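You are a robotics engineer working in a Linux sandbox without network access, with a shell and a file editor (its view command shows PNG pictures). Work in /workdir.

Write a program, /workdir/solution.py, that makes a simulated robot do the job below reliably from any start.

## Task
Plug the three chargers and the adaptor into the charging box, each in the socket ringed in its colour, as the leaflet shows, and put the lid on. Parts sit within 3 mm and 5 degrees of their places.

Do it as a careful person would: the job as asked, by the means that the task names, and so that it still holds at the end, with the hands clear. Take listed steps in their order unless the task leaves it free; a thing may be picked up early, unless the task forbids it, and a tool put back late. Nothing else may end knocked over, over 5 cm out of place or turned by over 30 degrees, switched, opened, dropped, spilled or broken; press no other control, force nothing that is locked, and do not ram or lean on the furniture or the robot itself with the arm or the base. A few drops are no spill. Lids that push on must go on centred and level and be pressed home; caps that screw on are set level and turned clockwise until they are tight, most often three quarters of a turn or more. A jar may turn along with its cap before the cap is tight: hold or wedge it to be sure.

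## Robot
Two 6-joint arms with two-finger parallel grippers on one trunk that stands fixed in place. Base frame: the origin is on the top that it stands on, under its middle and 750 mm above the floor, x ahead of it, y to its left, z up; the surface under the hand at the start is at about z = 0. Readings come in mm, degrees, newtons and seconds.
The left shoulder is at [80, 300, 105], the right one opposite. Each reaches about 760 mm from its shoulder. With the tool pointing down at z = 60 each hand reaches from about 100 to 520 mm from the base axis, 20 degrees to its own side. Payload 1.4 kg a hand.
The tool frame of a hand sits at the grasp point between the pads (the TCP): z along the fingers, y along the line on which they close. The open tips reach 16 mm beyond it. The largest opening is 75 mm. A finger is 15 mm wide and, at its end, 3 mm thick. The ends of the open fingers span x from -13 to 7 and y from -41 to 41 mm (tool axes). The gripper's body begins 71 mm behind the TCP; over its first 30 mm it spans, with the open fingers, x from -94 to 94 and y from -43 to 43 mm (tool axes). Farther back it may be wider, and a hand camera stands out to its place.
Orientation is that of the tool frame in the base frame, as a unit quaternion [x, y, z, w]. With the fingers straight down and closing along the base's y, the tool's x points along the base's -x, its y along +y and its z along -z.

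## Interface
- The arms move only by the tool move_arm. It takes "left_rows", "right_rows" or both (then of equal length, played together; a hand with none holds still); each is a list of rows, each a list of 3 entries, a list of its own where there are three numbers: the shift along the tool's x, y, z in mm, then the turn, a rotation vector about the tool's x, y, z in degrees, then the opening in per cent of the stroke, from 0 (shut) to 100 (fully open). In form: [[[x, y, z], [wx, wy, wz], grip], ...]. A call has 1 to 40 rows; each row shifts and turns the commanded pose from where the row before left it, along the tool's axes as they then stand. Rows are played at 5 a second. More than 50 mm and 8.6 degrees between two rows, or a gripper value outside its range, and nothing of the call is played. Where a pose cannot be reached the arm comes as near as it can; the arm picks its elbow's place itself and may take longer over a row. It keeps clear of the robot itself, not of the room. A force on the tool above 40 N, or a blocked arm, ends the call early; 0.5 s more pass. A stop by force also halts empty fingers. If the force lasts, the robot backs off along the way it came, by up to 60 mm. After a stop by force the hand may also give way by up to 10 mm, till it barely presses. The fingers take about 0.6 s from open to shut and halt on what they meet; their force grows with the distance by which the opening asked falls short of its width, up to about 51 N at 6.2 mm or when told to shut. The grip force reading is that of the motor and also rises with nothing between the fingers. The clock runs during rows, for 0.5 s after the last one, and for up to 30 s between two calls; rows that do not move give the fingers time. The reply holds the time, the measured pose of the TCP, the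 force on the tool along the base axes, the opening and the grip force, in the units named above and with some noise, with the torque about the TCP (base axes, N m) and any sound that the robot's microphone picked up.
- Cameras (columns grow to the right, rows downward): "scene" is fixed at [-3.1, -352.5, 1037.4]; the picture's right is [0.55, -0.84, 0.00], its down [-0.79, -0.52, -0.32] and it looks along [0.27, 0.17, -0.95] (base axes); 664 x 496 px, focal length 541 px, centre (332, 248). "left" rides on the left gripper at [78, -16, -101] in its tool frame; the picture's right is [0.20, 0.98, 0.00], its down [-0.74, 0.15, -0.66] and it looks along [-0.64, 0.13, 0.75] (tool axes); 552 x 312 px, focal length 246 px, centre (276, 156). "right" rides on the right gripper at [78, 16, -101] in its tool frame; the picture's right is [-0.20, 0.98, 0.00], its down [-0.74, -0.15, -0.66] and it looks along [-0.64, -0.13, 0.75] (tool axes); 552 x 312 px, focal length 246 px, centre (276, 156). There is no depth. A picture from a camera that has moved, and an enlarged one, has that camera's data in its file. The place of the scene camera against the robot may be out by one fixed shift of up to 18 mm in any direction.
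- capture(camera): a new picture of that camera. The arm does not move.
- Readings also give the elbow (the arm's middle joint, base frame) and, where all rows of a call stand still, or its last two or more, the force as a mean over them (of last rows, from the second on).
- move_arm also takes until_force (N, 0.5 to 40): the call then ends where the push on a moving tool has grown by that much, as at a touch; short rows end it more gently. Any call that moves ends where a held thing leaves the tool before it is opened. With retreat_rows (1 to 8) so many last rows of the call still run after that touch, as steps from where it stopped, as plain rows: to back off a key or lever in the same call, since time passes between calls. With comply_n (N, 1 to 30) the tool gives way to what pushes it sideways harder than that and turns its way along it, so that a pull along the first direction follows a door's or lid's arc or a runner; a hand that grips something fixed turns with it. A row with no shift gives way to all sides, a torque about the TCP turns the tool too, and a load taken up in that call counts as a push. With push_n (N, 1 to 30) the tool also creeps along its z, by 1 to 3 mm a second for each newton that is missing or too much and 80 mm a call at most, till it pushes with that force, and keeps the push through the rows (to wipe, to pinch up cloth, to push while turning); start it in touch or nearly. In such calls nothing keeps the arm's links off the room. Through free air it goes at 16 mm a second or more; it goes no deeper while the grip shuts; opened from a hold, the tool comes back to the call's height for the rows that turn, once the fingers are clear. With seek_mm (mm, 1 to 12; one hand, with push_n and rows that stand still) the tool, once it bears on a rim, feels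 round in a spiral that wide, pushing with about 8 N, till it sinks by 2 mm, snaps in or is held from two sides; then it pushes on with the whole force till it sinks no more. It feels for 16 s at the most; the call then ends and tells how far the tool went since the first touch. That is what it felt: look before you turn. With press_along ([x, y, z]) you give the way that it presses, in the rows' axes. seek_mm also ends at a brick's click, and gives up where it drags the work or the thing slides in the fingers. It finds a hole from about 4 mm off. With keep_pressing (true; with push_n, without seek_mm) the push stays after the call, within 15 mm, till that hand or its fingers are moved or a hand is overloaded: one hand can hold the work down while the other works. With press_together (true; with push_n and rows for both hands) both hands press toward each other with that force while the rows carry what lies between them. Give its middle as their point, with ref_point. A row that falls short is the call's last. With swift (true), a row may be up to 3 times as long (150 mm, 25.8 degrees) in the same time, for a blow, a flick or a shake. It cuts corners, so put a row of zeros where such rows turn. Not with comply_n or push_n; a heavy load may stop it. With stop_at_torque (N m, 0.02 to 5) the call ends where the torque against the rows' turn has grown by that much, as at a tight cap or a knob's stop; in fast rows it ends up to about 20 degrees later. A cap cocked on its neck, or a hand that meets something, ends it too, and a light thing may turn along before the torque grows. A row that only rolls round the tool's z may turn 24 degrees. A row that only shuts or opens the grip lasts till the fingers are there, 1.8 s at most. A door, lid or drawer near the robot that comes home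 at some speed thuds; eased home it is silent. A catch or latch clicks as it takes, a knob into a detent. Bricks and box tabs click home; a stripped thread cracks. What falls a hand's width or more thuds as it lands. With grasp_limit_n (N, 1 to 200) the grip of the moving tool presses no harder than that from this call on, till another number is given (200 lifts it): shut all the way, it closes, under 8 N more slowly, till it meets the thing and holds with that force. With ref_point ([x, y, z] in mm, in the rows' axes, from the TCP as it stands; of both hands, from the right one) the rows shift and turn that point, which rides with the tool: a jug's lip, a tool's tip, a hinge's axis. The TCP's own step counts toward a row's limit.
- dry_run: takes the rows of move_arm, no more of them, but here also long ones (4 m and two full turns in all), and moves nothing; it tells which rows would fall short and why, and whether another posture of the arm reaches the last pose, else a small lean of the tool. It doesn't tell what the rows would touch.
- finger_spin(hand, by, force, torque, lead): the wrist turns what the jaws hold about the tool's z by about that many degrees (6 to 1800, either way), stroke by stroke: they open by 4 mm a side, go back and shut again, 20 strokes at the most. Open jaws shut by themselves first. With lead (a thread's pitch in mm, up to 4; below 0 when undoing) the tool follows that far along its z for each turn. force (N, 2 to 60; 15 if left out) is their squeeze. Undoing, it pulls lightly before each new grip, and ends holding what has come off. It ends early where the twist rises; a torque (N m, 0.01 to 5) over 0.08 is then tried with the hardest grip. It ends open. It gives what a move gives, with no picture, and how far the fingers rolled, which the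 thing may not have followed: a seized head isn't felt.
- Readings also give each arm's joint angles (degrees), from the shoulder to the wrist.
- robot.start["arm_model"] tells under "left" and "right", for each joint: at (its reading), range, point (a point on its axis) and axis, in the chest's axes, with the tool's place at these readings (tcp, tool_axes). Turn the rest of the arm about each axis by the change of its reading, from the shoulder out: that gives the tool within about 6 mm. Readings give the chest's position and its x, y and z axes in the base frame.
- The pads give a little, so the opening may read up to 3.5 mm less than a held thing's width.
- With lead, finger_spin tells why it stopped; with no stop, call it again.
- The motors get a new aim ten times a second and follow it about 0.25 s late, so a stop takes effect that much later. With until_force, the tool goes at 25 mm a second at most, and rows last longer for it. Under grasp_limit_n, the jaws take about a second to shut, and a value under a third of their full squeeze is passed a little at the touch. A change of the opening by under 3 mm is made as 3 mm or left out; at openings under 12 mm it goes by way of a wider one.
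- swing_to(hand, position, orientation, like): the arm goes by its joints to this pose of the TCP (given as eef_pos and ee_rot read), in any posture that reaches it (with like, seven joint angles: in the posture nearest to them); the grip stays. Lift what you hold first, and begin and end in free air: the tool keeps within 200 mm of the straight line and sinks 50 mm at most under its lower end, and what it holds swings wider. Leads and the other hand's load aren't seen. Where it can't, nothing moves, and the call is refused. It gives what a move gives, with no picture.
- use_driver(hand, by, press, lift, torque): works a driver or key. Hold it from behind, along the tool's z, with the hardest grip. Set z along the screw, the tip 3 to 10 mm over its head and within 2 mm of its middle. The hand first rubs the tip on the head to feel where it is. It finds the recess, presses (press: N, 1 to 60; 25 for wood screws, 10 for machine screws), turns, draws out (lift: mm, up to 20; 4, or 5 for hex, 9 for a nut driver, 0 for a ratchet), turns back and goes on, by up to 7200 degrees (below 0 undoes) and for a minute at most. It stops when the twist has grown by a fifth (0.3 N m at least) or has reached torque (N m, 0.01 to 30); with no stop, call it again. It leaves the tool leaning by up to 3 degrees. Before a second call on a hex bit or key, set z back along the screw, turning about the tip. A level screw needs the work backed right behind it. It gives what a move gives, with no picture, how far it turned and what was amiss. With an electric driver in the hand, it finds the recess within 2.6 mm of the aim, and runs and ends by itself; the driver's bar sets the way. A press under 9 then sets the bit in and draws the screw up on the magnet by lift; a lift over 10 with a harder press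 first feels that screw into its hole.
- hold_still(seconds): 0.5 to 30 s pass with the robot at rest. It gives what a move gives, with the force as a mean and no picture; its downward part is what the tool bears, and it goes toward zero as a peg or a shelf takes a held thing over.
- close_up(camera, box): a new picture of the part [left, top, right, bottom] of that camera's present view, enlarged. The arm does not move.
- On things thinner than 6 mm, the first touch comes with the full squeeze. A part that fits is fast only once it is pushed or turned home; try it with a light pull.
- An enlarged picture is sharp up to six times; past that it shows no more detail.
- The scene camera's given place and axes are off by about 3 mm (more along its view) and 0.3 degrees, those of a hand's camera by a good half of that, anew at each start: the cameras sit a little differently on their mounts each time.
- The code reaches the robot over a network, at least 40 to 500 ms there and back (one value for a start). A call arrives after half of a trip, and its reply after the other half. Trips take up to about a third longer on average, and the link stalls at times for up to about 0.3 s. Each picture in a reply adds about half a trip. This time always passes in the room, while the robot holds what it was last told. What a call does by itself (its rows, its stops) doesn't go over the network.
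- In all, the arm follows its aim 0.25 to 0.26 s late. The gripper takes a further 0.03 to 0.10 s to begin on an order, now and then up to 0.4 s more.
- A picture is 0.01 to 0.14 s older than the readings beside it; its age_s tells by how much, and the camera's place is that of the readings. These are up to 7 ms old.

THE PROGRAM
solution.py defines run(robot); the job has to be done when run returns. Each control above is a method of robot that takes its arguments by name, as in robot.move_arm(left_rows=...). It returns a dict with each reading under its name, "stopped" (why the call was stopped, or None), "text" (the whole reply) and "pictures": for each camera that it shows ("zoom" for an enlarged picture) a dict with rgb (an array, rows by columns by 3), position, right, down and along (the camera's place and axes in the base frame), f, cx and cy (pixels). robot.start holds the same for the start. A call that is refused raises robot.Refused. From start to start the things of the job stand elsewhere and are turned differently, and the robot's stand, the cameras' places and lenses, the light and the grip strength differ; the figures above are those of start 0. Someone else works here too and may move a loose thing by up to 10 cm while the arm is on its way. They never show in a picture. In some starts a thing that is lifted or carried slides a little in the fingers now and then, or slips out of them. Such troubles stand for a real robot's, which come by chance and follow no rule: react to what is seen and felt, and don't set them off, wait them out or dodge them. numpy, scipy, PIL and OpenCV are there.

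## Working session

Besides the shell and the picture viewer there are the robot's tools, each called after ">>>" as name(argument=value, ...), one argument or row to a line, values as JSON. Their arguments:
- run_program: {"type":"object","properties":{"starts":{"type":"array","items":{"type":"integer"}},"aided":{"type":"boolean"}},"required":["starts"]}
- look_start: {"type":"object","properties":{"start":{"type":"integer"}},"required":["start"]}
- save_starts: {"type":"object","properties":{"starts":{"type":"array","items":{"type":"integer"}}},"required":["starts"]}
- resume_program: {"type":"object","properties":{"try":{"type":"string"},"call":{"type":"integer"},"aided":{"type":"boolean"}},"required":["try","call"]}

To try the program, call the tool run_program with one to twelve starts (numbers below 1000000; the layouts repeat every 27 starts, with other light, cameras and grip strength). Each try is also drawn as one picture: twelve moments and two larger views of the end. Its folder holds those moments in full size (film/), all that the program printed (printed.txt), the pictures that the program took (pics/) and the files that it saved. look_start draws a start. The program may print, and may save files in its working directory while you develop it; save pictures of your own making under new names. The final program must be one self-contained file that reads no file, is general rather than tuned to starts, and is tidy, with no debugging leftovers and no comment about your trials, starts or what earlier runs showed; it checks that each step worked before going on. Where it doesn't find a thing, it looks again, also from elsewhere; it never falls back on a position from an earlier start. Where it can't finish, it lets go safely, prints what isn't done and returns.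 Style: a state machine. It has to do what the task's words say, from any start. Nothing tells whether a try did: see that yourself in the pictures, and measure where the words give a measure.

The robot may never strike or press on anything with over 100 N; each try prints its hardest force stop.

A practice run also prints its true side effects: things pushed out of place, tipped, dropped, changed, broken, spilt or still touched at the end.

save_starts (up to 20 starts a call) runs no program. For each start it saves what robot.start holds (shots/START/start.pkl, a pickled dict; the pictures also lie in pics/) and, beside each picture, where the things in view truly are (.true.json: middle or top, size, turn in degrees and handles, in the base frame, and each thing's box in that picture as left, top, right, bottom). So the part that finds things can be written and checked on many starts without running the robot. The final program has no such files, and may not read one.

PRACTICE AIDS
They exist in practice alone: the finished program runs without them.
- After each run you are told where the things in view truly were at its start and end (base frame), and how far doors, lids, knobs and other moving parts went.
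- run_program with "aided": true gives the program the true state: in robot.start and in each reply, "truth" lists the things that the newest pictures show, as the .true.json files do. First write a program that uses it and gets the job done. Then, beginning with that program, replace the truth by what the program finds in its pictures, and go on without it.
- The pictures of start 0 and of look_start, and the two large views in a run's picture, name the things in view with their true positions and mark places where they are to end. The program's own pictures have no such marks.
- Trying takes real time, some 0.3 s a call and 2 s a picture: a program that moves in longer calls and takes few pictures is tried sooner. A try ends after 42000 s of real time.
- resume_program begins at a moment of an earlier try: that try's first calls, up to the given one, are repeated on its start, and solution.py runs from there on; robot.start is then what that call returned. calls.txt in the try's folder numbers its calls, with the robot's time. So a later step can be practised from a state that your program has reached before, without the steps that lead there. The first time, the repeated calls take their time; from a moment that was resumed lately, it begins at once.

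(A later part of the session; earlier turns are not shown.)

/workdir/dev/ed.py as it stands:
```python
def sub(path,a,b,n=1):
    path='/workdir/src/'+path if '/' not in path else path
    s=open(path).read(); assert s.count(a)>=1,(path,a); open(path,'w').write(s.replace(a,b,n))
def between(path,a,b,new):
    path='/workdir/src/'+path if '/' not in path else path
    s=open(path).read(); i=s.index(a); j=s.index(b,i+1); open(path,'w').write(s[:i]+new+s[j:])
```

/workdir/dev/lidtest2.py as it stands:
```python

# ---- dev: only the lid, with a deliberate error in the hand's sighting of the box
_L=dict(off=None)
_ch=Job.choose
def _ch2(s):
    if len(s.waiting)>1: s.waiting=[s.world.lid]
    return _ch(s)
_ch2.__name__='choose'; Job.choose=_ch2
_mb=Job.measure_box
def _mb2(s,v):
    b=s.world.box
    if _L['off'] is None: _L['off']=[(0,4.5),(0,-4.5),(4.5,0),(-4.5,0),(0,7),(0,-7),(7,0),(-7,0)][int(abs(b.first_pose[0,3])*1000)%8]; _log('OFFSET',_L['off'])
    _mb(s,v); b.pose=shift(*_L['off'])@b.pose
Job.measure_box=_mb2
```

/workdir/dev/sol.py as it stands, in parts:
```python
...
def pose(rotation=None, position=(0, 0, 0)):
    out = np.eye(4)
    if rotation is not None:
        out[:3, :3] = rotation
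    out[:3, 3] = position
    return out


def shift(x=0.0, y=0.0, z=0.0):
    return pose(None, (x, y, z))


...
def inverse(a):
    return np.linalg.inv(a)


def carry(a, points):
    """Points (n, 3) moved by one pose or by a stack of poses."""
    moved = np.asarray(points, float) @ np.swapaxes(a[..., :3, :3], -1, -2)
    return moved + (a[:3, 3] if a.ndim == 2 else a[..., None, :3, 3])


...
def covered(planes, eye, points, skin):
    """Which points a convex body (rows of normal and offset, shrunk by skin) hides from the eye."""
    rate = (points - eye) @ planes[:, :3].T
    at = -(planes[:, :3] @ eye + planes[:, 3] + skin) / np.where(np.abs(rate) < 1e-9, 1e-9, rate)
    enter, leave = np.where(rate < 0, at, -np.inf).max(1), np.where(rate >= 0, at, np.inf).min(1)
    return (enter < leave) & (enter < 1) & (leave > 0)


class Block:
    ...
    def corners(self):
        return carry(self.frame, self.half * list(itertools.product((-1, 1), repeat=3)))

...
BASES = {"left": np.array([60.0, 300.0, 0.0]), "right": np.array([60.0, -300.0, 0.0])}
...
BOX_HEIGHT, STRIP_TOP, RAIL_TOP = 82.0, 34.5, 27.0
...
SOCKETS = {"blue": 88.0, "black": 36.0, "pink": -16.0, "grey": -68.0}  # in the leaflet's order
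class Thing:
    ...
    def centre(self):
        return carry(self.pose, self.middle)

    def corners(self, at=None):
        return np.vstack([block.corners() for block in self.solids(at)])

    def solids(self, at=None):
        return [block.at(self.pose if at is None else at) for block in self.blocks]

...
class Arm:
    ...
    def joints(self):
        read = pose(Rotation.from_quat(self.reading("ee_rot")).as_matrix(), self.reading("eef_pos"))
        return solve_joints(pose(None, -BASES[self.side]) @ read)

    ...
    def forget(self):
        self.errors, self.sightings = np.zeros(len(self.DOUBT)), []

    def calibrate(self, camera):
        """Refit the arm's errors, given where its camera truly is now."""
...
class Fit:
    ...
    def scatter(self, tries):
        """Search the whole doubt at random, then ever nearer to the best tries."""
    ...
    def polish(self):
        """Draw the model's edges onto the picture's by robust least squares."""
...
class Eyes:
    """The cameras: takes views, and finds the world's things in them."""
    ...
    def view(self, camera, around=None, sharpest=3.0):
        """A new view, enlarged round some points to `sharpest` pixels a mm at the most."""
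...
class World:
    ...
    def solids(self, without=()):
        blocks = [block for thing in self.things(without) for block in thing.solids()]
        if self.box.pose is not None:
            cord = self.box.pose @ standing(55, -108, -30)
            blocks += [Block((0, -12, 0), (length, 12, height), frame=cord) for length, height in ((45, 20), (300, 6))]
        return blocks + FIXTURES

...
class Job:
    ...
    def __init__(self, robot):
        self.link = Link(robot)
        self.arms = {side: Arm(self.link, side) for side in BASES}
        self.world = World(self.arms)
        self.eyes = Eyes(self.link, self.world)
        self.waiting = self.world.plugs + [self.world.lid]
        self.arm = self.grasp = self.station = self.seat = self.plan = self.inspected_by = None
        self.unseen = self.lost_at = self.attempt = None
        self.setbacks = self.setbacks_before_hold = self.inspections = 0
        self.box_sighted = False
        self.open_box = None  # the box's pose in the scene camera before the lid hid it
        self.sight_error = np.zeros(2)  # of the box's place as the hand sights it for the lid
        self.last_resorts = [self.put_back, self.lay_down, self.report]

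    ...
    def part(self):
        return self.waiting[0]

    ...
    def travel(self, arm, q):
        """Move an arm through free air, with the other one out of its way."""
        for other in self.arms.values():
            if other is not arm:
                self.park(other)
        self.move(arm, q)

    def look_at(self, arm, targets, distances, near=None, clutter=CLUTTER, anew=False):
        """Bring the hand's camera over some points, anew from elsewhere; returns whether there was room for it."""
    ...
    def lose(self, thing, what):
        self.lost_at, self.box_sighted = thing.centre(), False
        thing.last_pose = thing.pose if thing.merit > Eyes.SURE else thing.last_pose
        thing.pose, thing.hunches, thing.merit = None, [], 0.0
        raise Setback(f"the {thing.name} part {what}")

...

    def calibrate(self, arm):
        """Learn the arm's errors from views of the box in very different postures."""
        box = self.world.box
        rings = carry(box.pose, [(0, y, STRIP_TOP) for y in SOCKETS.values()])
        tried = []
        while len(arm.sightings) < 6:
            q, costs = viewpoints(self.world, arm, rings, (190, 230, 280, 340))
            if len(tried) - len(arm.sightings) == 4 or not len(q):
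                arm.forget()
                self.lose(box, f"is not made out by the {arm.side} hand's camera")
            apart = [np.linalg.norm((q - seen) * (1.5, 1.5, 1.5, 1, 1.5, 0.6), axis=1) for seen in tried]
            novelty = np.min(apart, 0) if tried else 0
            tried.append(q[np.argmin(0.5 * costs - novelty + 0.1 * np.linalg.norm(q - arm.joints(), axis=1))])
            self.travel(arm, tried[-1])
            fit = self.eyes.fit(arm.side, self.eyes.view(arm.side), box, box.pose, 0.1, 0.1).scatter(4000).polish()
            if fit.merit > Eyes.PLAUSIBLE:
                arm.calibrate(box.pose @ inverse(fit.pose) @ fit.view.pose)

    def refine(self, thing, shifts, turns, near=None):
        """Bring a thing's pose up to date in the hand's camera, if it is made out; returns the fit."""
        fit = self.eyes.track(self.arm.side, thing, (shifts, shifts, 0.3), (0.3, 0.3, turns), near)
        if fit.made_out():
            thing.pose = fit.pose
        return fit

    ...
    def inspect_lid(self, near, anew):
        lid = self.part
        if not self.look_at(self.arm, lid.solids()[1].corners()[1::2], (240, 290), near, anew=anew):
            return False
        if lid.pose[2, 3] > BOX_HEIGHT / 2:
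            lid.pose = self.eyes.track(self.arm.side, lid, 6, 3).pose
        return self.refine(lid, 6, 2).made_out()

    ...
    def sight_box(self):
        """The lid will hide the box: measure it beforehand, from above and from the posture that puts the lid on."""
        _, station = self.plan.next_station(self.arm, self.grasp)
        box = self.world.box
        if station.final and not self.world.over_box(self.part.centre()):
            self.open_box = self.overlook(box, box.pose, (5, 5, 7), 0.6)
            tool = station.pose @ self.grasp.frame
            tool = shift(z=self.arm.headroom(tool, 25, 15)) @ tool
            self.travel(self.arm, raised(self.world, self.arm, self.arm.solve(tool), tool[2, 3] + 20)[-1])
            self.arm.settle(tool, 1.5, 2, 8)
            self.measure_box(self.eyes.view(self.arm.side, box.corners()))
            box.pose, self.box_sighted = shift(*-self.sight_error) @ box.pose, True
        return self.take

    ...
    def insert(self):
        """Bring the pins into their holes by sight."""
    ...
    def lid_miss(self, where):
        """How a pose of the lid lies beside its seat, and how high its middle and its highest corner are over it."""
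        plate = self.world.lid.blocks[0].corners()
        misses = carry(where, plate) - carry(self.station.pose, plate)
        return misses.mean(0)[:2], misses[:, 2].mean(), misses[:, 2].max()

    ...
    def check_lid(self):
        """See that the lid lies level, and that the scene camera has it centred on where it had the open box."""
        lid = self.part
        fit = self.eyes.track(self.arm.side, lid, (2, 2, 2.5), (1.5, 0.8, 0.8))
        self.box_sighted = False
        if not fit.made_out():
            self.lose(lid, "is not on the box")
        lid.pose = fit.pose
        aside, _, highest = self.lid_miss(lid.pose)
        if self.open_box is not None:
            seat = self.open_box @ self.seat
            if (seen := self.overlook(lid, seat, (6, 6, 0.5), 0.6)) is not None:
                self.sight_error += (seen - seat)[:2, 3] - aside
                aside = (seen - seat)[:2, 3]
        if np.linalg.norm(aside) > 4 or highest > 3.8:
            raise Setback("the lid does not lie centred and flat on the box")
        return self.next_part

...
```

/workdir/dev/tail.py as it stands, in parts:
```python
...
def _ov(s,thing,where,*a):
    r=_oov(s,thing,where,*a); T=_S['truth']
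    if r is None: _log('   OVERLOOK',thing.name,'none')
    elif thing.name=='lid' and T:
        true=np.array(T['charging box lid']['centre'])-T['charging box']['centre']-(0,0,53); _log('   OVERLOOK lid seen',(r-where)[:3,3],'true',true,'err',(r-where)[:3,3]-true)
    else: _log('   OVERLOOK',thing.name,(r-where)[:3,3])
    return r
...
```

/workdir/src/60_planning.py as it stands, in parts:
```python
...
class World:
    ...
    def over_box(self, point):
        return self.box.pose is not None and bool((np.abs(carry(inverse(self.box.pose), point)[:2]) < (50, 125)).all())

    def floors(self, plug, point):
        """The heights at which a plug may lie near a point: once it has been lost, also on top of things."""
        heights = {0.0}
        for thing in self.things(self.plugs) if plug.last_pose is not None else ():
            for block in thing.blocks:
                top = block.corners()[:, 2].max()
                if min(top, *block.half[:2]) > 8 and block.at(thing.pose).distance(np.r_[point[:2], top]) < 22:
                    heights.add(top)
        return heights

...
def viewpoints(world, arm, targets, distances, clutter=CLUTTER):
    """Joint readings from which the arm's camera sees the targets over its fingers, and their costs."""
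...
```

```bash
cd /workdir && python3 - <<'EOF'
import sys; sys.path.insert(0,'dev')
from ed import *
J='70_job.py'
sub(J,'''        if not self.look_at(self.arm, lid.solids()[1].corners()[1::2], (240, 290), near, anew=anew):
            return False
''','''        handle = lid.solids()[1].corners()[1::2]
        if not any(self.look_at(self.arm, handle, far, near, anew=anew) for far in ((240, 290), (170, 200))):
            return False
''')
sub(J,"        aside, _, highest = self.lid_miss(lid.pose)\n","        aside, height, highest = self.lid_miss(lid.pose)\n")
sub(J,"            seat = self.open_box @ self.seat\n","            seat = shift(z=height) @ self.open_box @ self.seat\n")
sub(J,"if np.linalg.norm(aside) > 4 or highest > 3.8:","if np.linalg.norm(aside) > 3.5 or height > 1.3 or highest > 4.5:")
EOF
sed -i 's/-(0,0,53); _log/-(0,0,53); _log/' dev/tail.py
./build.sh dev/tail.py dev/lidtest2.py && awk 'length>120' dev/sol.py; grep -n "def check_lid" -A22 src/70_job.py
```

```text
607:    def check_lid(self):
608-        """See that the lid lies level, and that the scene camera has it centred on where it had the open box."""
609-        lid = self.part
610-        fit = self.eyes.track(self.arm.side, lid, (2, 2, 2.5), (1.5, 0.8, 0.8))
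611-        self.box_sighted = False
612-        if not fit.made_out():
613-            self.lose(lid, "is not on the box")
614-        lid.pose = fit.pose
615-        aside, height, highest = self.lid_miss(lid.pose)
616-        if self.open_box is not None:
617-            seat = shift(z=height) @ self.open_box @ self.seat
618-            if (seen := self.overlook(lid, seat, (6, 6, 0.5), 0.6)) is not None:
619-                self.sight_error += (seen - seat)[:2, 3] - aside
620-                aside = (seen - seat)[:2, 3]
621-        if np.linalg.norm(aside) > 3.5 or height > 1.3 or highest > 4.5:
622-            raise Setback("the lid does not lie centred and flat on the box")
623-        return self.next_part
624-
625-    def next_part(self):
626-        self.waiting.pop(0)
627-        self.world.shunned, self.setbacks = [], 0
628-        return self.choose
629-
```

>>> run_program(
  starts=[110,421,425,424,426,427,428,429,430,432,433,434],
  aided=true,
)

```text
start 110: the program ran to its end; ended at 419 s after 260 calls; force stops 0; side effects: none; picture: runs/078_start110/film.png
truly, at the start (base frame, mm): pink charger middle [1.0, -572.0, 14.0], turned -163.0 degrees; grey adaptor middle [354.0, -307.0, 20.0], turned -57.0 degrees; charging box lid middle [257.0, -83.0, 18.0], turned -7.0 degrees; leaflet middle [510.0, 291.0, 133.0], turned -90.0 degrees; leaflet middle [544.0, -280.0, 133.0], turned -90.0 degrees; charging box middle [220.0, -320.0, 41.0], turned -90.0 degrees; camera body middle [287.0, 134.0, 18.0], turned -78.0 degrees; camera bracket middle [306.0, 488.0, 9.0], turned -96.0 degrees; battery cover middle [300.0, 50.0, 8.0], turned -105.0 degrees; steel thumb nut middle [175.0, 150.0, 8.0], turned 90.0 degrees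; charging box cord middle [493.0, -548.0, 21.0]; charger holder middle [264.0, -553.0, 14.0], turned -90.0 degrees; camera battery middle [180.0, 60.0, 14.0], turned -15.0 degrees; charging box plug middle [637.0, -620.0, 160.0], turned -90.0 degrees
truly, at the end (base frame, mm): blue charger middle [277.0, -638.0, 13.0], turned 63.0 degrees; black charger middle [156.0, -498.0, 17.0], turned -98.0 degrees; pink charger middle [1.0, -572.0, 14.0], turned -163.0 degrees; grey adaptor middle [354.0, -307.0, 20.0], turned -57.0 degrees; charging box lid middle [220.0, -319.0, 94.0], turned -90.0 degrees; charging box middle [220.0, -320.0, 41.0], turned -90.0 degrees; camera bracket middle [306.0, 488.0, 9.0], turned -96.0 degrees; charger holder middle [264.0, -553.0, 14.0], turned -90.0 degrees; leaflet middle [544.0, -280.0, 133.0], turned -90.0 degrees; steel thumb nut middle [175.0, 150.0, 8.0], turned 90.0 degrees; charging box cord middle [493.0, -548.0, 21.0]; leaflet middle [510.0, 291.0, 133.0], turned -90.0 degrees; camera body middle [287.0, 134.0, 18.0], turned -78.0 degrees; camera battery middle [180.0, 60.0, 14.0], turned -15.0 degrees
setback take the right arm was stopped in row 5 (right hand): the held thing left the tool; the commanded pose is now the measured one; setback withdraw the lid part has slipped out; setback check_lid the lid does not lie centred and flat on the box;

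start 421: the program ran to its end; ended at 369 s after 217 calls; force stops 0; side effects: none; picture: runs/078_start421/film.png
truly, at the start (base frame, mm): blue charger middle [386.0, -555.0, 35.0], turned 180.0 degrees; black charger middle [64.0, -599.0, 17.0], turned -27.0 degrees; pink charger middle [346.0, -271.0, 14.0], turned 76.0 degrees; charging box lid middle [261.0, -80.0, 18.0], turned -13.0 degrees; leaflet middle [509.0, 290.0, 133.0], turned -90.0 degrees; leaflet middle [530.0, -226.0, 133.0], turned -91.0 degrees; charging box middle [220.0, -320.0, 41.0], turned -90.0 degrees; camera body middle [287.0, 134.0, 18.0], turned -78.0 degrees; camera bracket middle [306.0, 488.0, 9.0], turned -96.0 degrees; battery cover middle [300.0, 50.0, 8.0], turned -105.0 degrees; charging box cord middle [493.0, -548.0, 21.0]; charger holder middle [270.0, -555.0, 14.0], turned -90.0 degrees; camera battery middle [180.0, 60.0, 14.0], turned -15.0 degrees
truly, at the end (base frame, mm): blue charger middle [386.0, -555.0, 35.0], turned 180.0 degrees; black charger middle [64.0, -599.0, 17.0], turned -27.0 degrees; pink charger middle [346.0, -271.0, 14.0], turned 76.0 degrees; grey adaptor middle [240.0, -555.0, 36.0], turned 180.0 degrees; charging box lid middle [220.0, -320.0, 94.0], turned -90.0 degrees; wrist cuff middle [185.0, 440.0, 44.0], turned -82.0 degrees; charging box middle [220.0, -320.0, 41.0], turned -90.0 degrees; marker block middle [190.0, 535.0, 16.0], turned -100.0 degrees; camera bracket middle [306.0, 488.0, 9.0], turned -96.0 degrees; charger holder middle [270.0, -555.0, 14.0], turned -90.0 degrees; leaflet middle [530.0, -226.0, 133.0], turned -91.0 degrees; charging box cord middle [493.0, -548.0, 21.0]; steel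 thumb nut middle [175.0, 150.0, 8.0], turned 90.0 degrees; leaflet middle [509.0, 290.0, 133.0], turned -90.0 degrees; camera body middle [287.0, 134.0, 18.0], turned -78.0 degrees; camera battery middle [180.0, 60.0, 14.0], turned -15.0 degrees

start 425: the program ran to its end; ended at 292 s after 168 calls; force stops 0; side effects: none; picture: runs/078_start425/film.png
truly, at the start (base frame, mm): blue charger middle [417.0, -1.0, 13.0], turned 74.0 degrees; black charger middle [142.0, 38.0, 17.0], turned 88.0 degrees; pink charger middle [285.0, -95.0, 14.0], turned -121.0 degrees; grey adaptor middle [239.0, -277.0, 20.0], turned 41.0 degrees; charging box lid middle [251.0, 300.0, 18.0], turned -2.0 degrees; battery cover middle [350.0, 450.0, 8.0], turned -105.0 degrees; charger holder middle [320.0, -155.0, 14.0], turned -90.0 degrees; charging box cord middle [543.0, -148.0, 21.0]; leaflet middle [593.0, 139.0, 133.0], turned -91.0 degrees; camera battery middle [230.0, 460.0, 14.0], turned -15.0 degrees; charging box middle [270.0, 80.0, 41.0], turned -90.0 degrees; camera body middle [337.0, 534.0, 18.0], turned -78.0 degrees; leaflet middle [559.0, 690.0, 133.0], turned -90.0 degrees
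truly, at the end (base frame, mm): blue charger middle [417.0, -1.0, 13.0], turned 74.0 degrees; black charger middle [142.0, 38.0, 17.0], turned 88.0 degrees; pink charger middle [285.0, -95.0, 14.0], turned -121.0 degrees; grey adaptor middle [239.0, -277.0, 20.0], turned 41.0 degrees; charging box lid middle [269.0, 80.0, 94.0], turned -90.0 degrees; camera battery middle [230.0, 460.0, 14.0], turned -15.0 degrees; battery cover middle [350.0, 450.0, 8.0], turned -105.0 degrees; camera body middle [337.0, 534.0, 18.0], turned -78.0 degrees; charger holder middle [320.0, -155.0, 14.0], turned -90.0 degrees; charging box cord middle [543.0, -148.0, 21.0]; charging box middle [270.0, 80.0, 41.0], turned -90.0 degrees; leaflet middle [559.0, 690.0, 133.0], turned -90.0 degrees
setback check_lid the lid does not lie centred and flat on the box;

start 424: the program ran to its end; ended at 1996 s after 1228 calls; force stops 0; side effects: none; picture: runs/078_start424/film.png
truly, at the start (base frame, mm): blue charger middle [152.0, -176.0, 13.0], turned 6.0 degrees; black charger middle [358.0, -482.0, 17.0], turned 82.0 degrees; pink charger middle [157.0, -472.0, 14.0], turned 177.0 degrees; grey adaptor middle [432.0, -13.0, 20.0], turned 118.0 degrees; charging box lid middle [330.0, 119.0, 18.0], turned -2.0 degrees; camera body middle [337.0, 334.0, 18.0], turned -78.0 degrees; battery cover middle [350.0, 250.0, 8.0], turned -105.0 degrees; charger holder middle [320.0, -355.0, 14.0], turned -90.0 degrees; charging box cord middle [543.0, -348.0, 21.0]; camera battery middle [230.0, 260.0, 14.0], turned -15.0 degrees; steel thumb nut middle [225.0, 350.0, 8.0], turned 90.0 degrees; charging box middle [270.0, -120.0, 41.0], turned -90.0 degrees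; leaflet middle [559.0, 490.0, 133.0], turned -90.0 degrees; leaflet middle [598.0, -68.0, 133.0], turned -91.0 degrees
truly, at the end (base frame, mm): blue charger middle [152.0, -176.0, 13.0], turned 6.0 degrees; black charger middle [358.0, -482.0, 17.0], turned 82.0 degrees; pink charger middle [157.0, -472.0, 14.0], turned 177.0 degrees; grey adaptor middle [432.0, -13.0, 20.0], turned 118.0 degrees; charging box lid middle [270.0, -127.0, 94.0], turned -90.0 degrees; charger holder middle [320.0, -355.0, 14.0], turned -90.0 degrees; steel thumb nut middle [225.0, 350.0, 8.0], turned 90.0 degrees; camera body middle [337.0, 334.0, 18.0], turned -78.0 degrees; camera battery middle [230.0, 260.0, 14.0], turned -15.0 degrees; battery cover middle [350.0, 250.0, 8.0], turned -105.0 degrees; charging box middle [270.0, -120.0, 41.0], turned -90.0 degrees; charging box cord middle [543.0, -348.0, 21.0]; leaflet middle [559.0, 490.0, 133.0], turned -90.0 degrees; charging box plug middle [687.0, -420.0, 160.0], turned -90.0 degrees
setback check_lid the lid does not lie centred and flat on the box; setback inspect the box part is not made out by the right hand's camera; setback sweep the box is not to be seen; setback sweep the box is not to be seen; setback sweep the box is not to be seen; setback sweep the box is not to be seen; setback sweep the box is not to be seen; setback sweep the box is not to be seen; setback sweep the box is not to be seen; setback sweep the box is not to be seen; setback sweep the box is not to be seen; setback sweep the box is not to be seen; setback sweep the box is not to be seen; setback sweep the box is not to be seen; setback sweep the box is not to be seen; setback sweep the box is not to be seen; setback sweep the box is not to be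 seen; setback sweep the box is not to be seen; setback sweep the box is not to be seen; setback sweep the box is not to be seen; setback sweep the box is not to be seen; Giving up: the box is not to be seen.
Not done: the lid part.

start 426: the program ran to its end; ended at 407 s after 201 calls; force stops 0; side effects: none; picture: runs/078_start426/film.png
truly, at the start (base frame, mm): blue charger middle [352.0, -146.0, 13.0], turned -140.0 degrees; black charger middle [48.0, -480.0, 17.0], turned -124.0 degrees; pink charger middle [321.0, -455.0, 37.0], turned -180.0 degrees; grey adaptor middle [83.0, -152.0, 20.0], turned -7.0 degrees; charging box lid middle [233.0, 47.0, 18.0], turned -179.0 degrees; leaflet middle [509.0, 390.0, 133.0], turned -90.0 degrees; camera body middle [287.0, 234.0, 18.0], turned -78.0 degrees; leaflet middle [536.0, -161.0, 133.0], turned -86.0 degrees; battery cover middle [300.0, 150.0, 8.0], turned -105.0 degrees; charging box cord middle [493.0, -448.0, 21.0]; charging box middle [220.0, -220.0, 41.0], turned -90.0 degrees; charger holder middle [270.0, -455.0, 14.0], turned -90.0 degrees; steel thumb nut middle [175.0, 250.0, 8.0], turned 90.0 degrees; camera battery middle [180.0, 160.0, 14.0], turned -15.0 degrees; camera bracket middle [306.0, 588.0, 9.0], turned -96.0 degrees; charging box plug middle [637.0, -520.0, 160.0], turned -90.0 degrees
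truly, at the end (base frame, mm): blue charger middle [352.0, -146.0, 13.0], turned -140.0 degrees; black charger middle [48.0, -480.0, 17.0], turned -124.0 degrees; pink charger middle [321.0, -455.0, 37.0], turned -180.0 degrees; grey adaptor middle [83.0, -152.0, 20.0], turned -7.0 degrees; charging box lid middle [220.0, -219.0, 94.0], turned -90.0 degrees; charger holder middle [270.0, -455.0, 14.0], turned -90.0 degrees; charging box middle [220.0, -220.0, 41.0], turned -90.0 degrees; camera bracket middle [306.0, 588.0, 9.0], turned -96.0 degrees; steel thumb nut middle [175.0, 250.0, 8.0], turned 90.0 degrees; camera body middle [287.0, 234.0, 18.0], turned -78.0 degrees; charging box cord middle [493.0, -448.0, 21.0]; leaflet middle [509.0, 390.0, 133.0], turned -90.0 degrees; camera battery middle [180.0, 160.0, 14.0], turned -15.0 degrees; battery cover middle [300.0, 150.0, 8.0], turned -105.0 degrees; leaflet middle [536.0, -161.0, 133.0], turned -86.0 degrees; charging box plug middle [637.0, -520.0, 160.0], turned -90.0 degrees
setback take the lid part is not where it was; setback check_lid the lid does not lie centred and flat on the box;

start 427: the program ran to its end; ended at 363 s after 204 calls; force stops 0; side effects: none; picture: runs/078_start427/film.png
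truly, at the start (base frame, mm): blue charger middle [432.0, -545.0, 35.0], turned 179.0 degrees; black charger middle [29.0, -533.0, 17.0], turned -6.0 degrees; pink charger middle [438.0, -226.0, 14.0], turned -161.0 degrees; grey adaptor middle [390.0, -642.0, 20.0], turned -162.0 degrees; charging box lid middle [238.0, -79.0, 18.0], turned 13.0 degrees; leaflet middle [559.0, 290.0, 133.0], turned -90.0 degrees; charger holder middle [316.0, -543.0, 14.0], turned -91.0 degrees; camera body middle [337.0, 134.0, 18.0], turned -78.0 degrees; camera bracket middle [356.0, 488.0, 9.0], turned -96.0 degrees; steel thumb nut middle [225.0, 150.0, 8.0], turned 90.0 degrees; battery cover middle [350.0, 50.0, 8.0], turned -105.0 degrees; camera battery middle [230.0, 60.0, 14.0], turned -15.0 degrees; charging box middle [270.0, -320.0, 41.0], turned -90.0 degrees; charging box cord middle [543.0, -548.0, 21.0]
truly, at the end (base frame, mm): black charger middle [29.0, -533.0, 17.0], turned -6.0 degrees; pink charger middle [438.0, -226.0, 14.0], turned -161.0 degrees; grey adaptor middle [390.0, -642.0, 20.0], turned -162.0 degrees; charging box lid middle [270.0, -320.0, 94.0], turned -90.0 degrees; charging box middle [270.0, -320.0, 41.0], turned -90.0 degrees; camera bracket middle [356.0, 488.0, 9.0], turned -96.0 degrees; charger holder middle [316.0, -543.0, 14.0], turned -91.0 degrees; steel thumb nut middle [225.0, 150.0, 8.0], turned 90.0 degrees; leaflet middle [599.0, -286.0, 133.0], turned -89.0 degrees; charging box cord middle [543.0, -548.0, 21.0]; camera body middle [337.0, 134.0, 18.0], turned -78.0 degrees; leaflet middle [559.0, 290.0, 133.0], turned -90.0 degrees; camera battery middle [230.0, 60.0, 14.0], turned -15.0 degrees
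setback check_lid the lid does not lie centred and flat on the box;

start 428: the program ran to its end; ended at 281 s after 160 calls; force stops 0; side effects: none; picture: runs/078_start428/film.png
truly, at the start (base frame, mm): blue charger middle [417.0, 45.0, 13.0], turned -18.0 degrees; black charger middle [127.0, -140.0, 17.0], turned -96.0 degrees; pink charger middle [154.0, 14.0, 14.0], turned 148.0 degrees; grey adaptor middle [235.0, -257.0, 20.0], turned -4.0 degrees; charging box lid middle [319.0, 337.0, 18.0], turned 2.0 degrees; battery cover middle [350.0, 450.0, 8.0], turned -105.0 degrees; charger holder middle [320.0, -155.0, 14.0], turned -90.0 degrees; charging box cord middle [543.0, -148.0, 21.0]; leaflet middle [590.0, 118.0, 133.0], turned -93.0 degrees; charging box middle [270.0, 80.0, 41.0], turned -90.0 degrees; camera body middle [337.0, 534.0, 18.0], turned -78.0 degrees; steel thumb nut middle [225.0, 550.0, 8.0], turned 90.0 degrees; leaflet middle [559.0, 690.0, 133.0], turned -90.0 degrees
truly, at the end (base frame, mm): blue charger middle [417.0, 45.0, 13.0], turned -18.0 degrees; black charger middle [127.0, -140.0, 17.0], turned -96.0 degrees; pink charger middle [154.0, 14.0, 14.0], turned 148.0 degrees; grey adaptor middle [235.0, -257.0, 20.0], turned -4.0 degrees; charging box lid middle [269.0, 80.0, 94.0], turned -90.0 degrees; camera battery middle [230.0, 460.0, 14.0], turned -15.0 degrees; steel thumb nut middle [225.0, 550.0, 8.0], turned 90.0 degrees; battery cover middle [350.0, 450.0, 8.0], turned -105.0 degrees; camera body middle [337.0, 534.0, 18.0], turned -78.0 degrees; charger holder middle [320.0, -155.0, 14.0], turned -90.0 degrees; charging box cord middle [543.0, -148.0, 21.0]; charging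 box middle [270.0, 80.0, 41.0], turned -90.0 degrees; leaflet middle [559.0, 690.0, 133.0], turned -90.0 degrees
setback check_lid the lid does not lie centred and flat on the box;

start 429: the program ran to its end; ended at 300 s after 167 calls; force stops 0; side effects: none; picture: runs/078_start429/film.png
truly, at the start (base frame, mm): blue charger middle [404.0, -4.0, 13.0], turned 81.0 degrees; black charger middle [123.0, 54.0, 17.0], turned -157.0 degrees; pink charger middle [38.0, -126.0, 14.0], turned -3.0 degrees; grey adaptor middle [275.0, -258.0, 20.0], turned 45.0 degrees; charging box lid middle [307.0, 341.0, 18.0], turned -5.0 degrees; battery cover middle [350.0, 450.0, 8.0], turned -105.0 degrees; charger holder middle [320.0, -155.0, 14.0], turned -90.0 degrees; leaflet middle [599.0, 200.0, 133.0], turned -91.0 degrees; charging box cord middle [543.0, -148.0, 21.0]; camera battery middle [230.0, 460.0, 14.0], turned -15.0 degrees; charging box middle [270.0, 80.0, 41.0], turned -90.0 degrees; camera body middle [337.0, 534.0, 18.0], turned -78.0 degrees; charging box plug middle [687.0, -220.0, 160.0], turned -90.0 degrees; steel thumb nut middle [225.0, 550.0, 8.0], turned 90.0 degrees; leaflet middle [559.0, 690.0, 133.0], turned -90.0 degrees
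truly, at the end (base frame, mm): blue charger middle [404.0, -4.0, 13.0], turned 81.0 degrees; black charger middle [123.0, 54.0, 17.0], turned -157.0 degrees; pink charger middle [38.0, -126.0, 14.0], turned -3.0 degrees; grey adaptor middle [275.0, -258.0, 20.0], turned 45.0 degrees; charging box lid middle [269.0, 80.0, 94.0], turned -90.0 degrees; camera battery middle [230.0, 460.0, 14.0], turned -15.0 degrees; steel thumb nut middle [225.0, 550.0, 8.0], turned 90.0 degrees; battery cover middle [350.0, 450.0, 8.0], turned -105.0 degrees; camera body middle [337.0, 534.0, 18.0], turned -78.0 degrees; charger holder middle [320.0, -155.0, 14.0], turned -90.0 degrees; charging box cord middle [543.0, -148.0, 21.0]; charging box middle [270.0, 80.0, 41.0], turned -90.0 degrees; leaflet middle [559.0, 690.0, 133.0], turned -90.0 degrees
setback check_lid the lid does not lie centred and flat on the box;

start 430: the program ran to its end; ended at 392 s after 203 calls; force stops 0; side effects: none; picture: runs/078_start430/film.png
truly, at the start (base frame, mm): blue charger middle [125.0, -120.0, 13.0], turned -175.0 degrees; black charger middle [294.0, -309.0, 17.0], turned 51.0 degrees; pink charger middle [316.0, 162.0, 14.0], turned 10.0 degrees; grey adaptor middle [356.0, -1.0, 20.0], turned 56.0 degrees; charging box lid middle [255.0, 279.0, 18.0], turned -1.0 degrees; charging box cord middle [493.0, -198.0, 21.0]; battery cover middle [300.0, 400.0, 8.0], turned -105.0 degrees; charger holder middle [261.0, -197.0, 14.0], turned -87.0 degrees; camera body middle [287.0, 484.0, 18.0], turned -78.0 degrees; leaflet middle [542.0, 90.0, 133.0], turned -89.0 degrees; camera battery middle [180.0, 410.0, 14.0], turned -15.0 degrees; charging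 box middle [220.0, 30.0, 41.0], turned -90.0 degrees; leaflet middle [509.0, 640.0, 133.0], turned -90.0 degrees
truly, at the end (base frame, mm): blue charger middle [125.0, -120.0, 13.0], turned -175.0 degrees; black charger middle [294.0, -309.0, 17.0], turned 51.0 degrees; pink charger middle [316.0, 162.0, 14.0], turned 10.0 degrees; grey adaptor middle [356.0, -1.0, 20.0], turned 56.0 degrees; charging box lid middle [220.0, 30.0, 94.0], turned -90.0 degrees; camera battery middle [180.0, 410.0, 14.0], turned -15.0 degrees; camera body middle [287.0, 484.0, 18.0], turned -78.0 degrees; battery cover middle [300.0, 400.0, 8.0], turned -105.0 degrees; charger holder middle [261.0, -197.0, 14.0], turned -87.0 degrees; charging box cord middle [493.0, -198.0, 21.0]; leaflet middle [509.0, 640.0, 133.0], turned -90.0 degrees; charging box plug middle [637.0, -270.0, 160.0], turned -90.0 degrees; charging box middle [220.0, 30.0, 41.0], turned -90.0 degrees
setback check_lid the lid does not lie centred and flat on the box; setback take the lid part is not where it was; setback take the left arm was stopped in row 5 (left hand): the held thing left the tool; the commanded pose is now the measured one; setback withdraw the lid part has slipped out;

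start 432: the program ran to its end; ended at 356 s after 200 calls; force stops 0; side effects: none; picture: runs/078_start432/film.png
truly, at the start (base frame, mm): blue charger middle [458.0, -412.0, 35.0], turned 169.0 degrees; black charger middle [404.0, -156.0, 17.0], turned -29.0 degrees; pink charger middle [121.0, -169.0, 14.0], turned -29.0 degrees; grey adaptor middle [263.0, -419.0, 25.0], turned -22.0 degrees; charging box lid middle [234.0, 124.0, 18.0], turned 11.0 degrees; camera body middle [337.0, 334.0, 18.0], turned -78.0 degrees; battery cover middle [350.0, 250.0, 8.0], turned -105.0 degrees; charger holder middle [344.0, -391.0, 14.0], turned -101.0 degrees; charging box cord middle [543.0, -348.0, 21.0]; camera battery middle [230.0, 260.0, 14.0], turned -15.0 degrees; steel thumb nut middle [225.0, 350.0, 8.0], turned 90.0 degrees; charging box middle [270.0, -120.0, 41.0], turned -90.0 degrees; leaflet middle [559.0, 490.0, 133.0], turned -90.0 degrees; leaflet middle [594.0, -55.0, 133.0], turned -91.0 degrees; charging box plug middle [687.0, -420.0, 160.0], turned -90.0 degrees; wrist cuff middle [235.0, 640.0, 44.0], turned -82.0 degrees
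truly, at the end (base frame, mm): blue charger middle [458.0, -412.0, 35.0], turned 169.0 degrees; black charger middle [404.0, -156.0, 17.0], turned -29.0 degrees; pink charger middle [121.0, -169.0, 14.0], turned -29.0 degrees; grey adaptor middle [263.0, -419.0, 25.0], turned -22.0 degrees; charging box lid middle [270.0, -119.0, 94.0], turned -90.0 degrees; charger holder middle [344.0, -391.0, 14.0], turned -101.0 degrees; steel thumb nut middle [225.0, 350.0, 8.0], turned 90.0 degrees; wrist cuff middle [235.0, 640.0, 44.0], turned -82.0 degrees; camera body middle [337.0, 334.0, 18.0], turned -78.0 degrees; camera battery middle [230.0, 260.0, 14.0], turned -15.0 degrees; charging box middle [270.0, -120.0, 41.0], turned -90.0 degrees; battery cover middle [350.0, 250.0, 8.0], turned -105.0 degrees; camera bracket middle [356.0, 688.0, 9.0], turned -96.0 degrees; charging box cord middle [543.0, -348.0, 21.0]; leaflet middle [559.0, 490.0, 133.0], turned -90.0 degrees; charging box plug middle [687.0, -420.0, 160.0], turned -90.0 degrees
setback check_lid the lid does not lie centred and flat on the box; setback take the lid part is not where it was;

start 433: the program ran to its end; ended at 2133 s after 1222 calls; force stops 0; side effects: none; picture: runs/078_start433/film.png
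truly, at the start (base frame, mm): blue charger middle [458.0, -254.0, 35.0], turned -174.0 degrees; black charger middle [141.0, 32.0, 17.0], turned 17.0 degrees; pink charger middle [149.0, -67.0, 14.0], turned 107.0 degrees; grey adaptor middle [381.0, 46.0, 20.0], turned -68.0 degrees; charging box lid middle [338.0, 211.0, 18.0], turned 178.0 degrees; battery cover middle [350.0, 350.0, 8.0], turned -105.0 degrees; charger holder middle [343.0, -267.0, 14.0], turned -84.0 degrees; camera body middle [337.0, 434.0, 18.0], turned -78.0 degrees; charging box cord middle [543.0, -248.0, 21.0]; steel thumb nut middle [225.0, 450.0, 8.0], turned 90.0 degrees; charging box plug middle [687.0, -320.0, 160.0], turned -90.0 degrees; charging box middle [270.0, -20.0, 41.0], turned -90.0 degrees; leaflet middle [598.0, 35.0, 133.0], turned -89.0 degrees; leaflet middle [559.0, 590.0, 133.0], turned -90.0 degrees
truly, at the end (base frame, mm): blue charger middle [458.0, -254.0, 35.0], turned -174.0 degrees; black charger middle [141.0, 32.0, 17.0], turned 17.0 degrees; pink charger middle [149.0, -67.0, 14.0], turned 107.0 degrees; grey adaptor middle [381.0, 46.0, 20.0], turned -68.0 degrees; charging box lid middle [271.0, -27.0, 94.0], turned 90.0 degrees; steel thumb nut middle [225.0, 450.0, 8.0], turned 90.0 degrees; camera battery middle [230.0, 360.0, 14.0], turned -15.0 degrees; charger holder middle [343.0, -267.0, 14.0], turned -84.0 degrees; camera body middle [337.0, 434.0, 18.0], turned -78.0 degrees; battery cover middle [350.0, 350.0, 8.0], turned -105.0 degrees; wrist cuff middle [235.0, 740.0, 44.0], turned -82.0 degrees; charging box cord middle [543.0, -248.0, 21.0]; charging box middle [270.0, -20.0, 41.0], turned -90.0 degrees; leaflet middle [559.0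, 590.0, 133.0], turned -90.0 degrees; charging box plug middle [687.0, -320.0, 160.0], turned -90.0 degrees
setback check_lid the lid does not lie centred and flat on the box; setback inspect the box part is not made out by the right hand's camera; setback sweep the box is not to be seen; setback sweep the box is not to be seen; setback sweep the box is not to be seen; setback sweep the box is not to be seen; setback sweep the box is not to be seen; setback sweep the box is not to be seen; setback sweep the box is not to be seen; setback sweep the box is not to be seen; setback sweep the box is not to be seen; setback sweep the box is not to be seen; setback sweep the box is not to be seen; setback sweep the box is not to be seen; setback sweep the box is not to be seen; setback sweep the box is not to be seen; setback sweep the box is not to be seen; setback sweep the box is not to be seen; setback sweep the box is not to be seen; setback sweep the box is not to be seen; setback sweep the box is not to be seen; Giving up: the box is not to be seen.
Not done: the lid part.

start 434: the program ran to its end; ended at 406 s after 252 calls; force stops 0; side effects: none; picture: runs/078_start434/film.png
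truly, at the start (base frame, mm): blue charger middle [277.0, -638.0, 13.0], turned 63.0 degrees; black charger middle [156.0, -498.0, 17.0], turned -98.0 degrees; pink charger middle [1.0, -572.0, 14.0], turned -163.0 degrees; grey adaptor middle [354.0, -307.0, 20.0], turned -57.0 degrees; charging box lid middle [257.0, -83.0, 18.0], turned -7.0 degrees; leaflet middle [510.0, 290.0, 133.0], turned -90.0 degrees; leaflet middle [544.0, -280.0, 133.0], turned -90.0 degrees; charging box middle [220.0, -320.0, 41.0], turned -90.0 degrees; camera body middle [287.0, 134.0, 18.0], turned -78.0 degrees; camera bracket middle [306.0, 488.0, 9.0], turned -96.0 degrees; battery cover middle [300.0, 50.0, 8.0], turned -105.0 degrees; steel thumb nut middle [175.0, 150.0, 8.0], turned 90.0 degrees; charging box cord middle [493.0, -548.0, 21.0]; charger holder middle [264.0, -553.0, 14.0], turned -90.0 degrees; camera battery middle [180.0, 60.0, 14.0], turned -15.0 degrees
truly, at the end (base frame, mm): blue charger middle [277.0, -638.0, 13.0], turned 63.0 degrees; black charger middle [156.0, -498.0, 17.0], turned -98.0 degrees; pink charger middle [1.0, -572.0, 14.0], turned -163.0 degrees; grey adaptor middle [354.0, -307.0, 20.0], turned -57.0 degrees; charging box lid middle [220.0, -319.0, 94.0], turned -90.0 degrees; charging box middle [220.0, -320.0, 41.0], turned -90.0 degrees; camera bracket middle [306.0, 488.0, 9.0], turned -96.0 degrees; charger holder middle [264.0, -553.0, 14.0], turned -90.0 degrees; leaflet middle [544.0, -280.0, 133.0], turned -90.0 degrees; steel thumb nut middle [175.0, 150.0, 8.0], turned 90.0 degrees; charging box cord middle [493.0, -548.0, 21.0]; leaflet middle [510.0, 290.0, 133.0], turned -90.0 degrees; camera battery middle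 [180.0, 60.0, 14.0], turned -15.0 degrees; battery cover middle [300.0, 50.0, 8.0], turned -105.0 degrees
setback check_lid the lid does not lie centred and flat on the box; setback cover the right arm was stopped in row 7 (right hand): the held thing left the tool; the commanded pose is now the measured one; setback withdraw the lid part has slipped out;
```

```bash
cd /workdir; sed -n '/^class Regrasps/,$p' src/60_planning.py; grep -h "OVERLOOK lid" runs/078_*/log.txt | cut -c1-110
```

```text
class Regrasps:
    """The cheapest chain of grasps and stations that brings a plug or the lid to its seat."""

    # By way of the table, leeway, with skewed grasps, and the cost from which on that is called for.
    EFFORTS = ((False, 0.0, False, 0), (True, 0.0, False, 11), (True, 3.0, False, 19),
               (True, 1.5, True, 30), (True, 5.0, False, np.inf))

    def __init__(self, world, thing, with_table, leeway, askew):
        self.world, self.thing, self.arms, self.leeway = world, thing, list(world.arms.values()), leeway
        if thing is world.lid:
            self.grasps = lid_grasps()
            self.stations = [Station("rim", seat) for seat in world.seats(thing)]
        else:
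            self.grasps = plug_grasps(thing, leeway > 0)
            self.stations = [Station("socket", seat) for seat in world.seats(thing)] + self.holder_stations()
            if askew:
                options, here = skewed(self.grasps[::3]) + lengthwise(thing), [Station("table", thing.pose)]
                costs = np.min([self.costs_for(arm, here, options)[0] for arm in self.arms], 0)
                self.grasps += [options[k] for k in np.argsort(costs)[:80]]
        self.stations += self.table_stations() if with_table else []
        self.costs = np.hstack([self.costs_for(arm, self.stations, self.grasps) for arm in self.arms])
        self.remaining = np.array([0 if station.final else np.inf for station in self.stations])
        for _ in range(4):
            self.onward = (self.costs + self.remaining[:, None]).min(0)
            self.remaining = np.minimum(self.remaining, (self.costs + self.onward).min(1))

    def costs_for(self, arm, stations, grasps):
        return grasp_costs(self.world, arm, self.thing, stations, grasps, self.leeway)

    def holder_stations(self):
        holder, stations = self.world.holder, []
        if holder.pose is None:
            return []
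        for x, yaw in itertools.product(range(-105, 106, 15), (0, 180)):
            where = holder.pose @ standing(x, 0, yaw, RAIL_TOP) @ shift(-self.thing.middle[0])
            if self.world.room_for(self.thing, where, [holder]) > 12:
                stations.append(Station("holder", where, abs(x) / 600))
        return stations

    def table_stations(self):
        """Free places on bare wood, near the way that the thing has to go."""
        world, thing = self.world, self.thing
        spots = world.table.bare_spots(60 if thing is world.lid else 40)
        flat = np.c_[spots, np.full(len(spots), 15.0)][:, None]
        spots = spots[world.distance(flat, np.array([45.0]), world.solids([thing])) > 12]
        toward = world.box if thing is world.lid or world.holder.pose is None else world.holder
        detour = sum(np.linalg.norm(spots - end.pose[:2, 3], axis=1) for end in (thing, toward))
        chosen = []
        for k in np.argsort(detour):
            if len(chosen) < 16 and all(np.linalg.norm(spots[k] - spots[c]) > 65 for c in chosen):
                chosen.append(k)
        if thing is world.lid:
            rests = [standing(0, 0, yaw) for yaw in range(0, 360, 30)]
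        else:
            faces = {"top": ("top", "back", "front"), "bottom": ("back", "front")}.get(thing.face(), (thing.face(),))
            rests = [thing.resting(face, 0, 0, yaw) for face in faces for yaw in range(0, 360, 30)]
        stations = [Station("table", shift(*spots[k]) @ rest, 0.5 + detour[k] / 1000) for k in chosen for rest in rests]
        if thing is world.lid:
            stations = [station for station in stations if world.room_for(thing, station.pose) > 15
                        and world.table.is_bare(carry(station.pose, thing.surface()))]
            stations += [Station("table", thing.first_pose), Station("table", thing.first_pose @ turn("z", 180))]
        return stations

    def first_grasp(self, favourite=None, bias=0.0):
        """Cost, arm and grasp with which to take the thing from where it is."""
        here = [Station("table", self.thing.pose)]
        total = self.onward + np.hstack([self.costs_for(arm, here, self.grasps)[0] + bias * (arm is not favourite)
                                         for arm in self.arms])
        best = int(total.argmin())
        return total[best], self.arms[best // len(self.grasps)], self.grasps[best % len(self.grasps)]

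    def next_station(self, arm, grasp, may_end=True):
        """Cost and station to which the arm best takes the thing that it holds with this grasp."""
        costs = grasp_costs(self.world, arm, self.thing, self.stations, [grasp], self.leeway, lowest=-6.0)
        total = costs[:, 0] + self.remaining
        total[[station.final and not may_end for station in self.stations]] = np.inf
        best = int(total.argmin())
        return total[best], self.stations[best]


[181]    OVERLOOK lid seen [-7.6  0.7 -0. ] true [-7.  1.  0.] err [-0.6 -0.3 -0. ]
[260]    OVERLOOK lid seen [0.5 0.5 0.1] true [0. 1. 0.] err [ 0.5 -0.5  0.1]
[217]    OVERLOOK lid seen [ 0.8 -1.  -0.3] true [0. 0. 0.] err [ 0.8 -1.  -0.3]
[82]    OVERLOOK lid seen [ 0.  -7.2 -0.5] true [ 0. -7.  0.] err [ 0.  -0.2 -0.5]
[92]    OVERLOOK lid seen [-3.5  0.3 -0.3] true [-5.  0.  3.] err [ 1.5  0.3 -3.3]
[168]    OVERLOOK lid seen [-0.1 -0.2 -0.5] true [-1.  0.  0.] err [ 0.9 -0.2 -0.5]
[125]    OVERLOOK lid seen [ 1.  -8.4 -0.2] true [ 0. -8.  0.] err [ 1.  -0.4 -0.2]
[201]    OVERLOOK lid seen [ 0.1  0.1 -0.5] true [0. 1. 0.] err [ 0.1 -0.9 -0.5]
[113]    OVERLOOK lid seen [ 1.   9.5 -0.3] true [ 0. 10.  0.] err [ 1.  -0.5 -0.3]
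[202]    OVERLOOK lid seen [ 0.5 -0.2 -0.1] true [0. 0. 0.] err [ 0.5 -0.2 -0.1]
[72]    OVERLOOK lid seen [ 7.6  0.4 -0.5] true [7. 0. 0.] err [ 0.6  0.4 -0.5]
[160]    OVERLOOK lid seen [-0.3  0.3 -0.4] true [-1.  0.  0.] err [ 0.7  0.3 -0.4]
[78]    OVERLOOK lid seen [ 0.3  6.8 -0.4] true [0. 7. 0.] err [ 0.3 -0.2 -0.4]
[167]    OVERLOOK lid seen [-0.2 -0.1 -0.3] true [-1.  0.  0.] err [ 0.8 -0.1 -0.3]
[74]    OVERLOOK lid seen [ 8.2  0.2 -0.3] true [8. 0. 0.] err [ 0.2  0.2 -0.3]
[203]    OVERLOOK lid seen [ 0.2 -0.1 -0.3] true [0. 0. 0.] err [ 0.2 -0.1 -0.3]
[84]    OVERLOOK lid seen [ 7.5  0.8 -0.2] true [7. 1. 0.] err [ 0.5 -0.2 -0.2]
[200]    OVERLOOK lid seen [ 0.1  1.1 -0.3] true [0. 1. 0.] err [ 0.1  0.1 -0.3]
[84]    OVERLOOK lid seen [ 1.1 -8.3  0.2] true [ 1. -7.  0.] err [ 0.1 -1.3  0.2]
[128]    OVERLOOK lid seen [ 9.5  0.4 -0.1] true [9. 0. 0.] err [ 0.5  0.4 -0.1]
[252]    OVERLOOK lid seen [0.8 0.1 0.1] true [0. 1. 0.] err [ 0.8 -0.9  0.1]
```

```bash
cd /workdir && python3 - <<'EOF'
import sys; sys.path.insert(0,'dev')
from ed import *
J='70_job.py'; P='60_planning.py'
sub(P,'''    def floors(self, plug, point):''','''    def covered(self):
        """Whether the lid lies on the box."""
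        return self.lid.pose is not None and self.lid.pose[2, 3] > BOX_HEIGHT / 2

    def floors(self, plug, point):''')
between(J,'    def calibrate(self, arm):','    def refine(self, thing','''    def calibrate(self, arm):
        """Learn the arm's errors from views in very different postures: of the box, or of the lid that hides it."""
        mark, height = (self.world.lid, BOX_HEIGHT) if self.world.covered() else (self.world.box, STRIP_TOP)
        targets = carry(self.world.box.pose, [(0, y, height) for y in SOCKETS.values()])
        tried = []
        while len(arm.sightings) < 6:
            q, costs = viewpoints(self.world, arm, targets, (190, 230, 280, 340))
            if len(tried) - len(arm.sightings) == 4 or not len(q):
                arm.forget()
                self.lose(mark, f"is not made out by the {arm.side} hand's camera")
            apart = [np.linalg.norm((q - seen) * (1.5, 1.5, 1.5, 1, 1.5, 0.6), axis=1) for seen in tried]
            novelty = np.min(apart, 0) if tried else 0
            tried.append(q[np.argmin(0.5 * costs - novelty + 0.1 * np.linalg.norm(q - arm.joints(), axis=1))])
            self.travel(arm, tried[-1])
            fit = self.eyes.fit(arm.side, self.eyes.view(arm.side), mark, mark.pose, 0.1, 0.1).scatter(4000).polish()
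            if fit.merit > Eyes.PLAUSIBLE:
                arm.calibrate(mark.pose @ inverse(fit.pose) @ fit.view.pose)

''')
sub(J,"        if lid.pose[2, 3] > BOX_HEIGHT / 2:\n            lid.pose = self.eyes.track","        if self.world.covered():\n            lid.pose = self.eyes.track")
sub(J,"if station.final and not self.world.over_box(self.part.centre()):","if station.final and not self.world.covered():")
sub(J,"self.sight_error = np.zeros(2)  # of the box's place as the hand sights it for the lid","self.sight_errors = {side: np.zeros(2) for side in BASES}  # of the box's place as sighted for the lid")
sub(J,"shift(*-self.sight_error) @ box.pose","shift(*-self.sight_errors[self.arm.side]) @ box.pose")
sub(J,"self.sight_error += ","self.sight_errors[self.arm.side] += ")
EOF
./build.sh dev/tail.py dev/lidtest2.py && awk 'length>120' dev/sol.py
```

```text
(no output)
```

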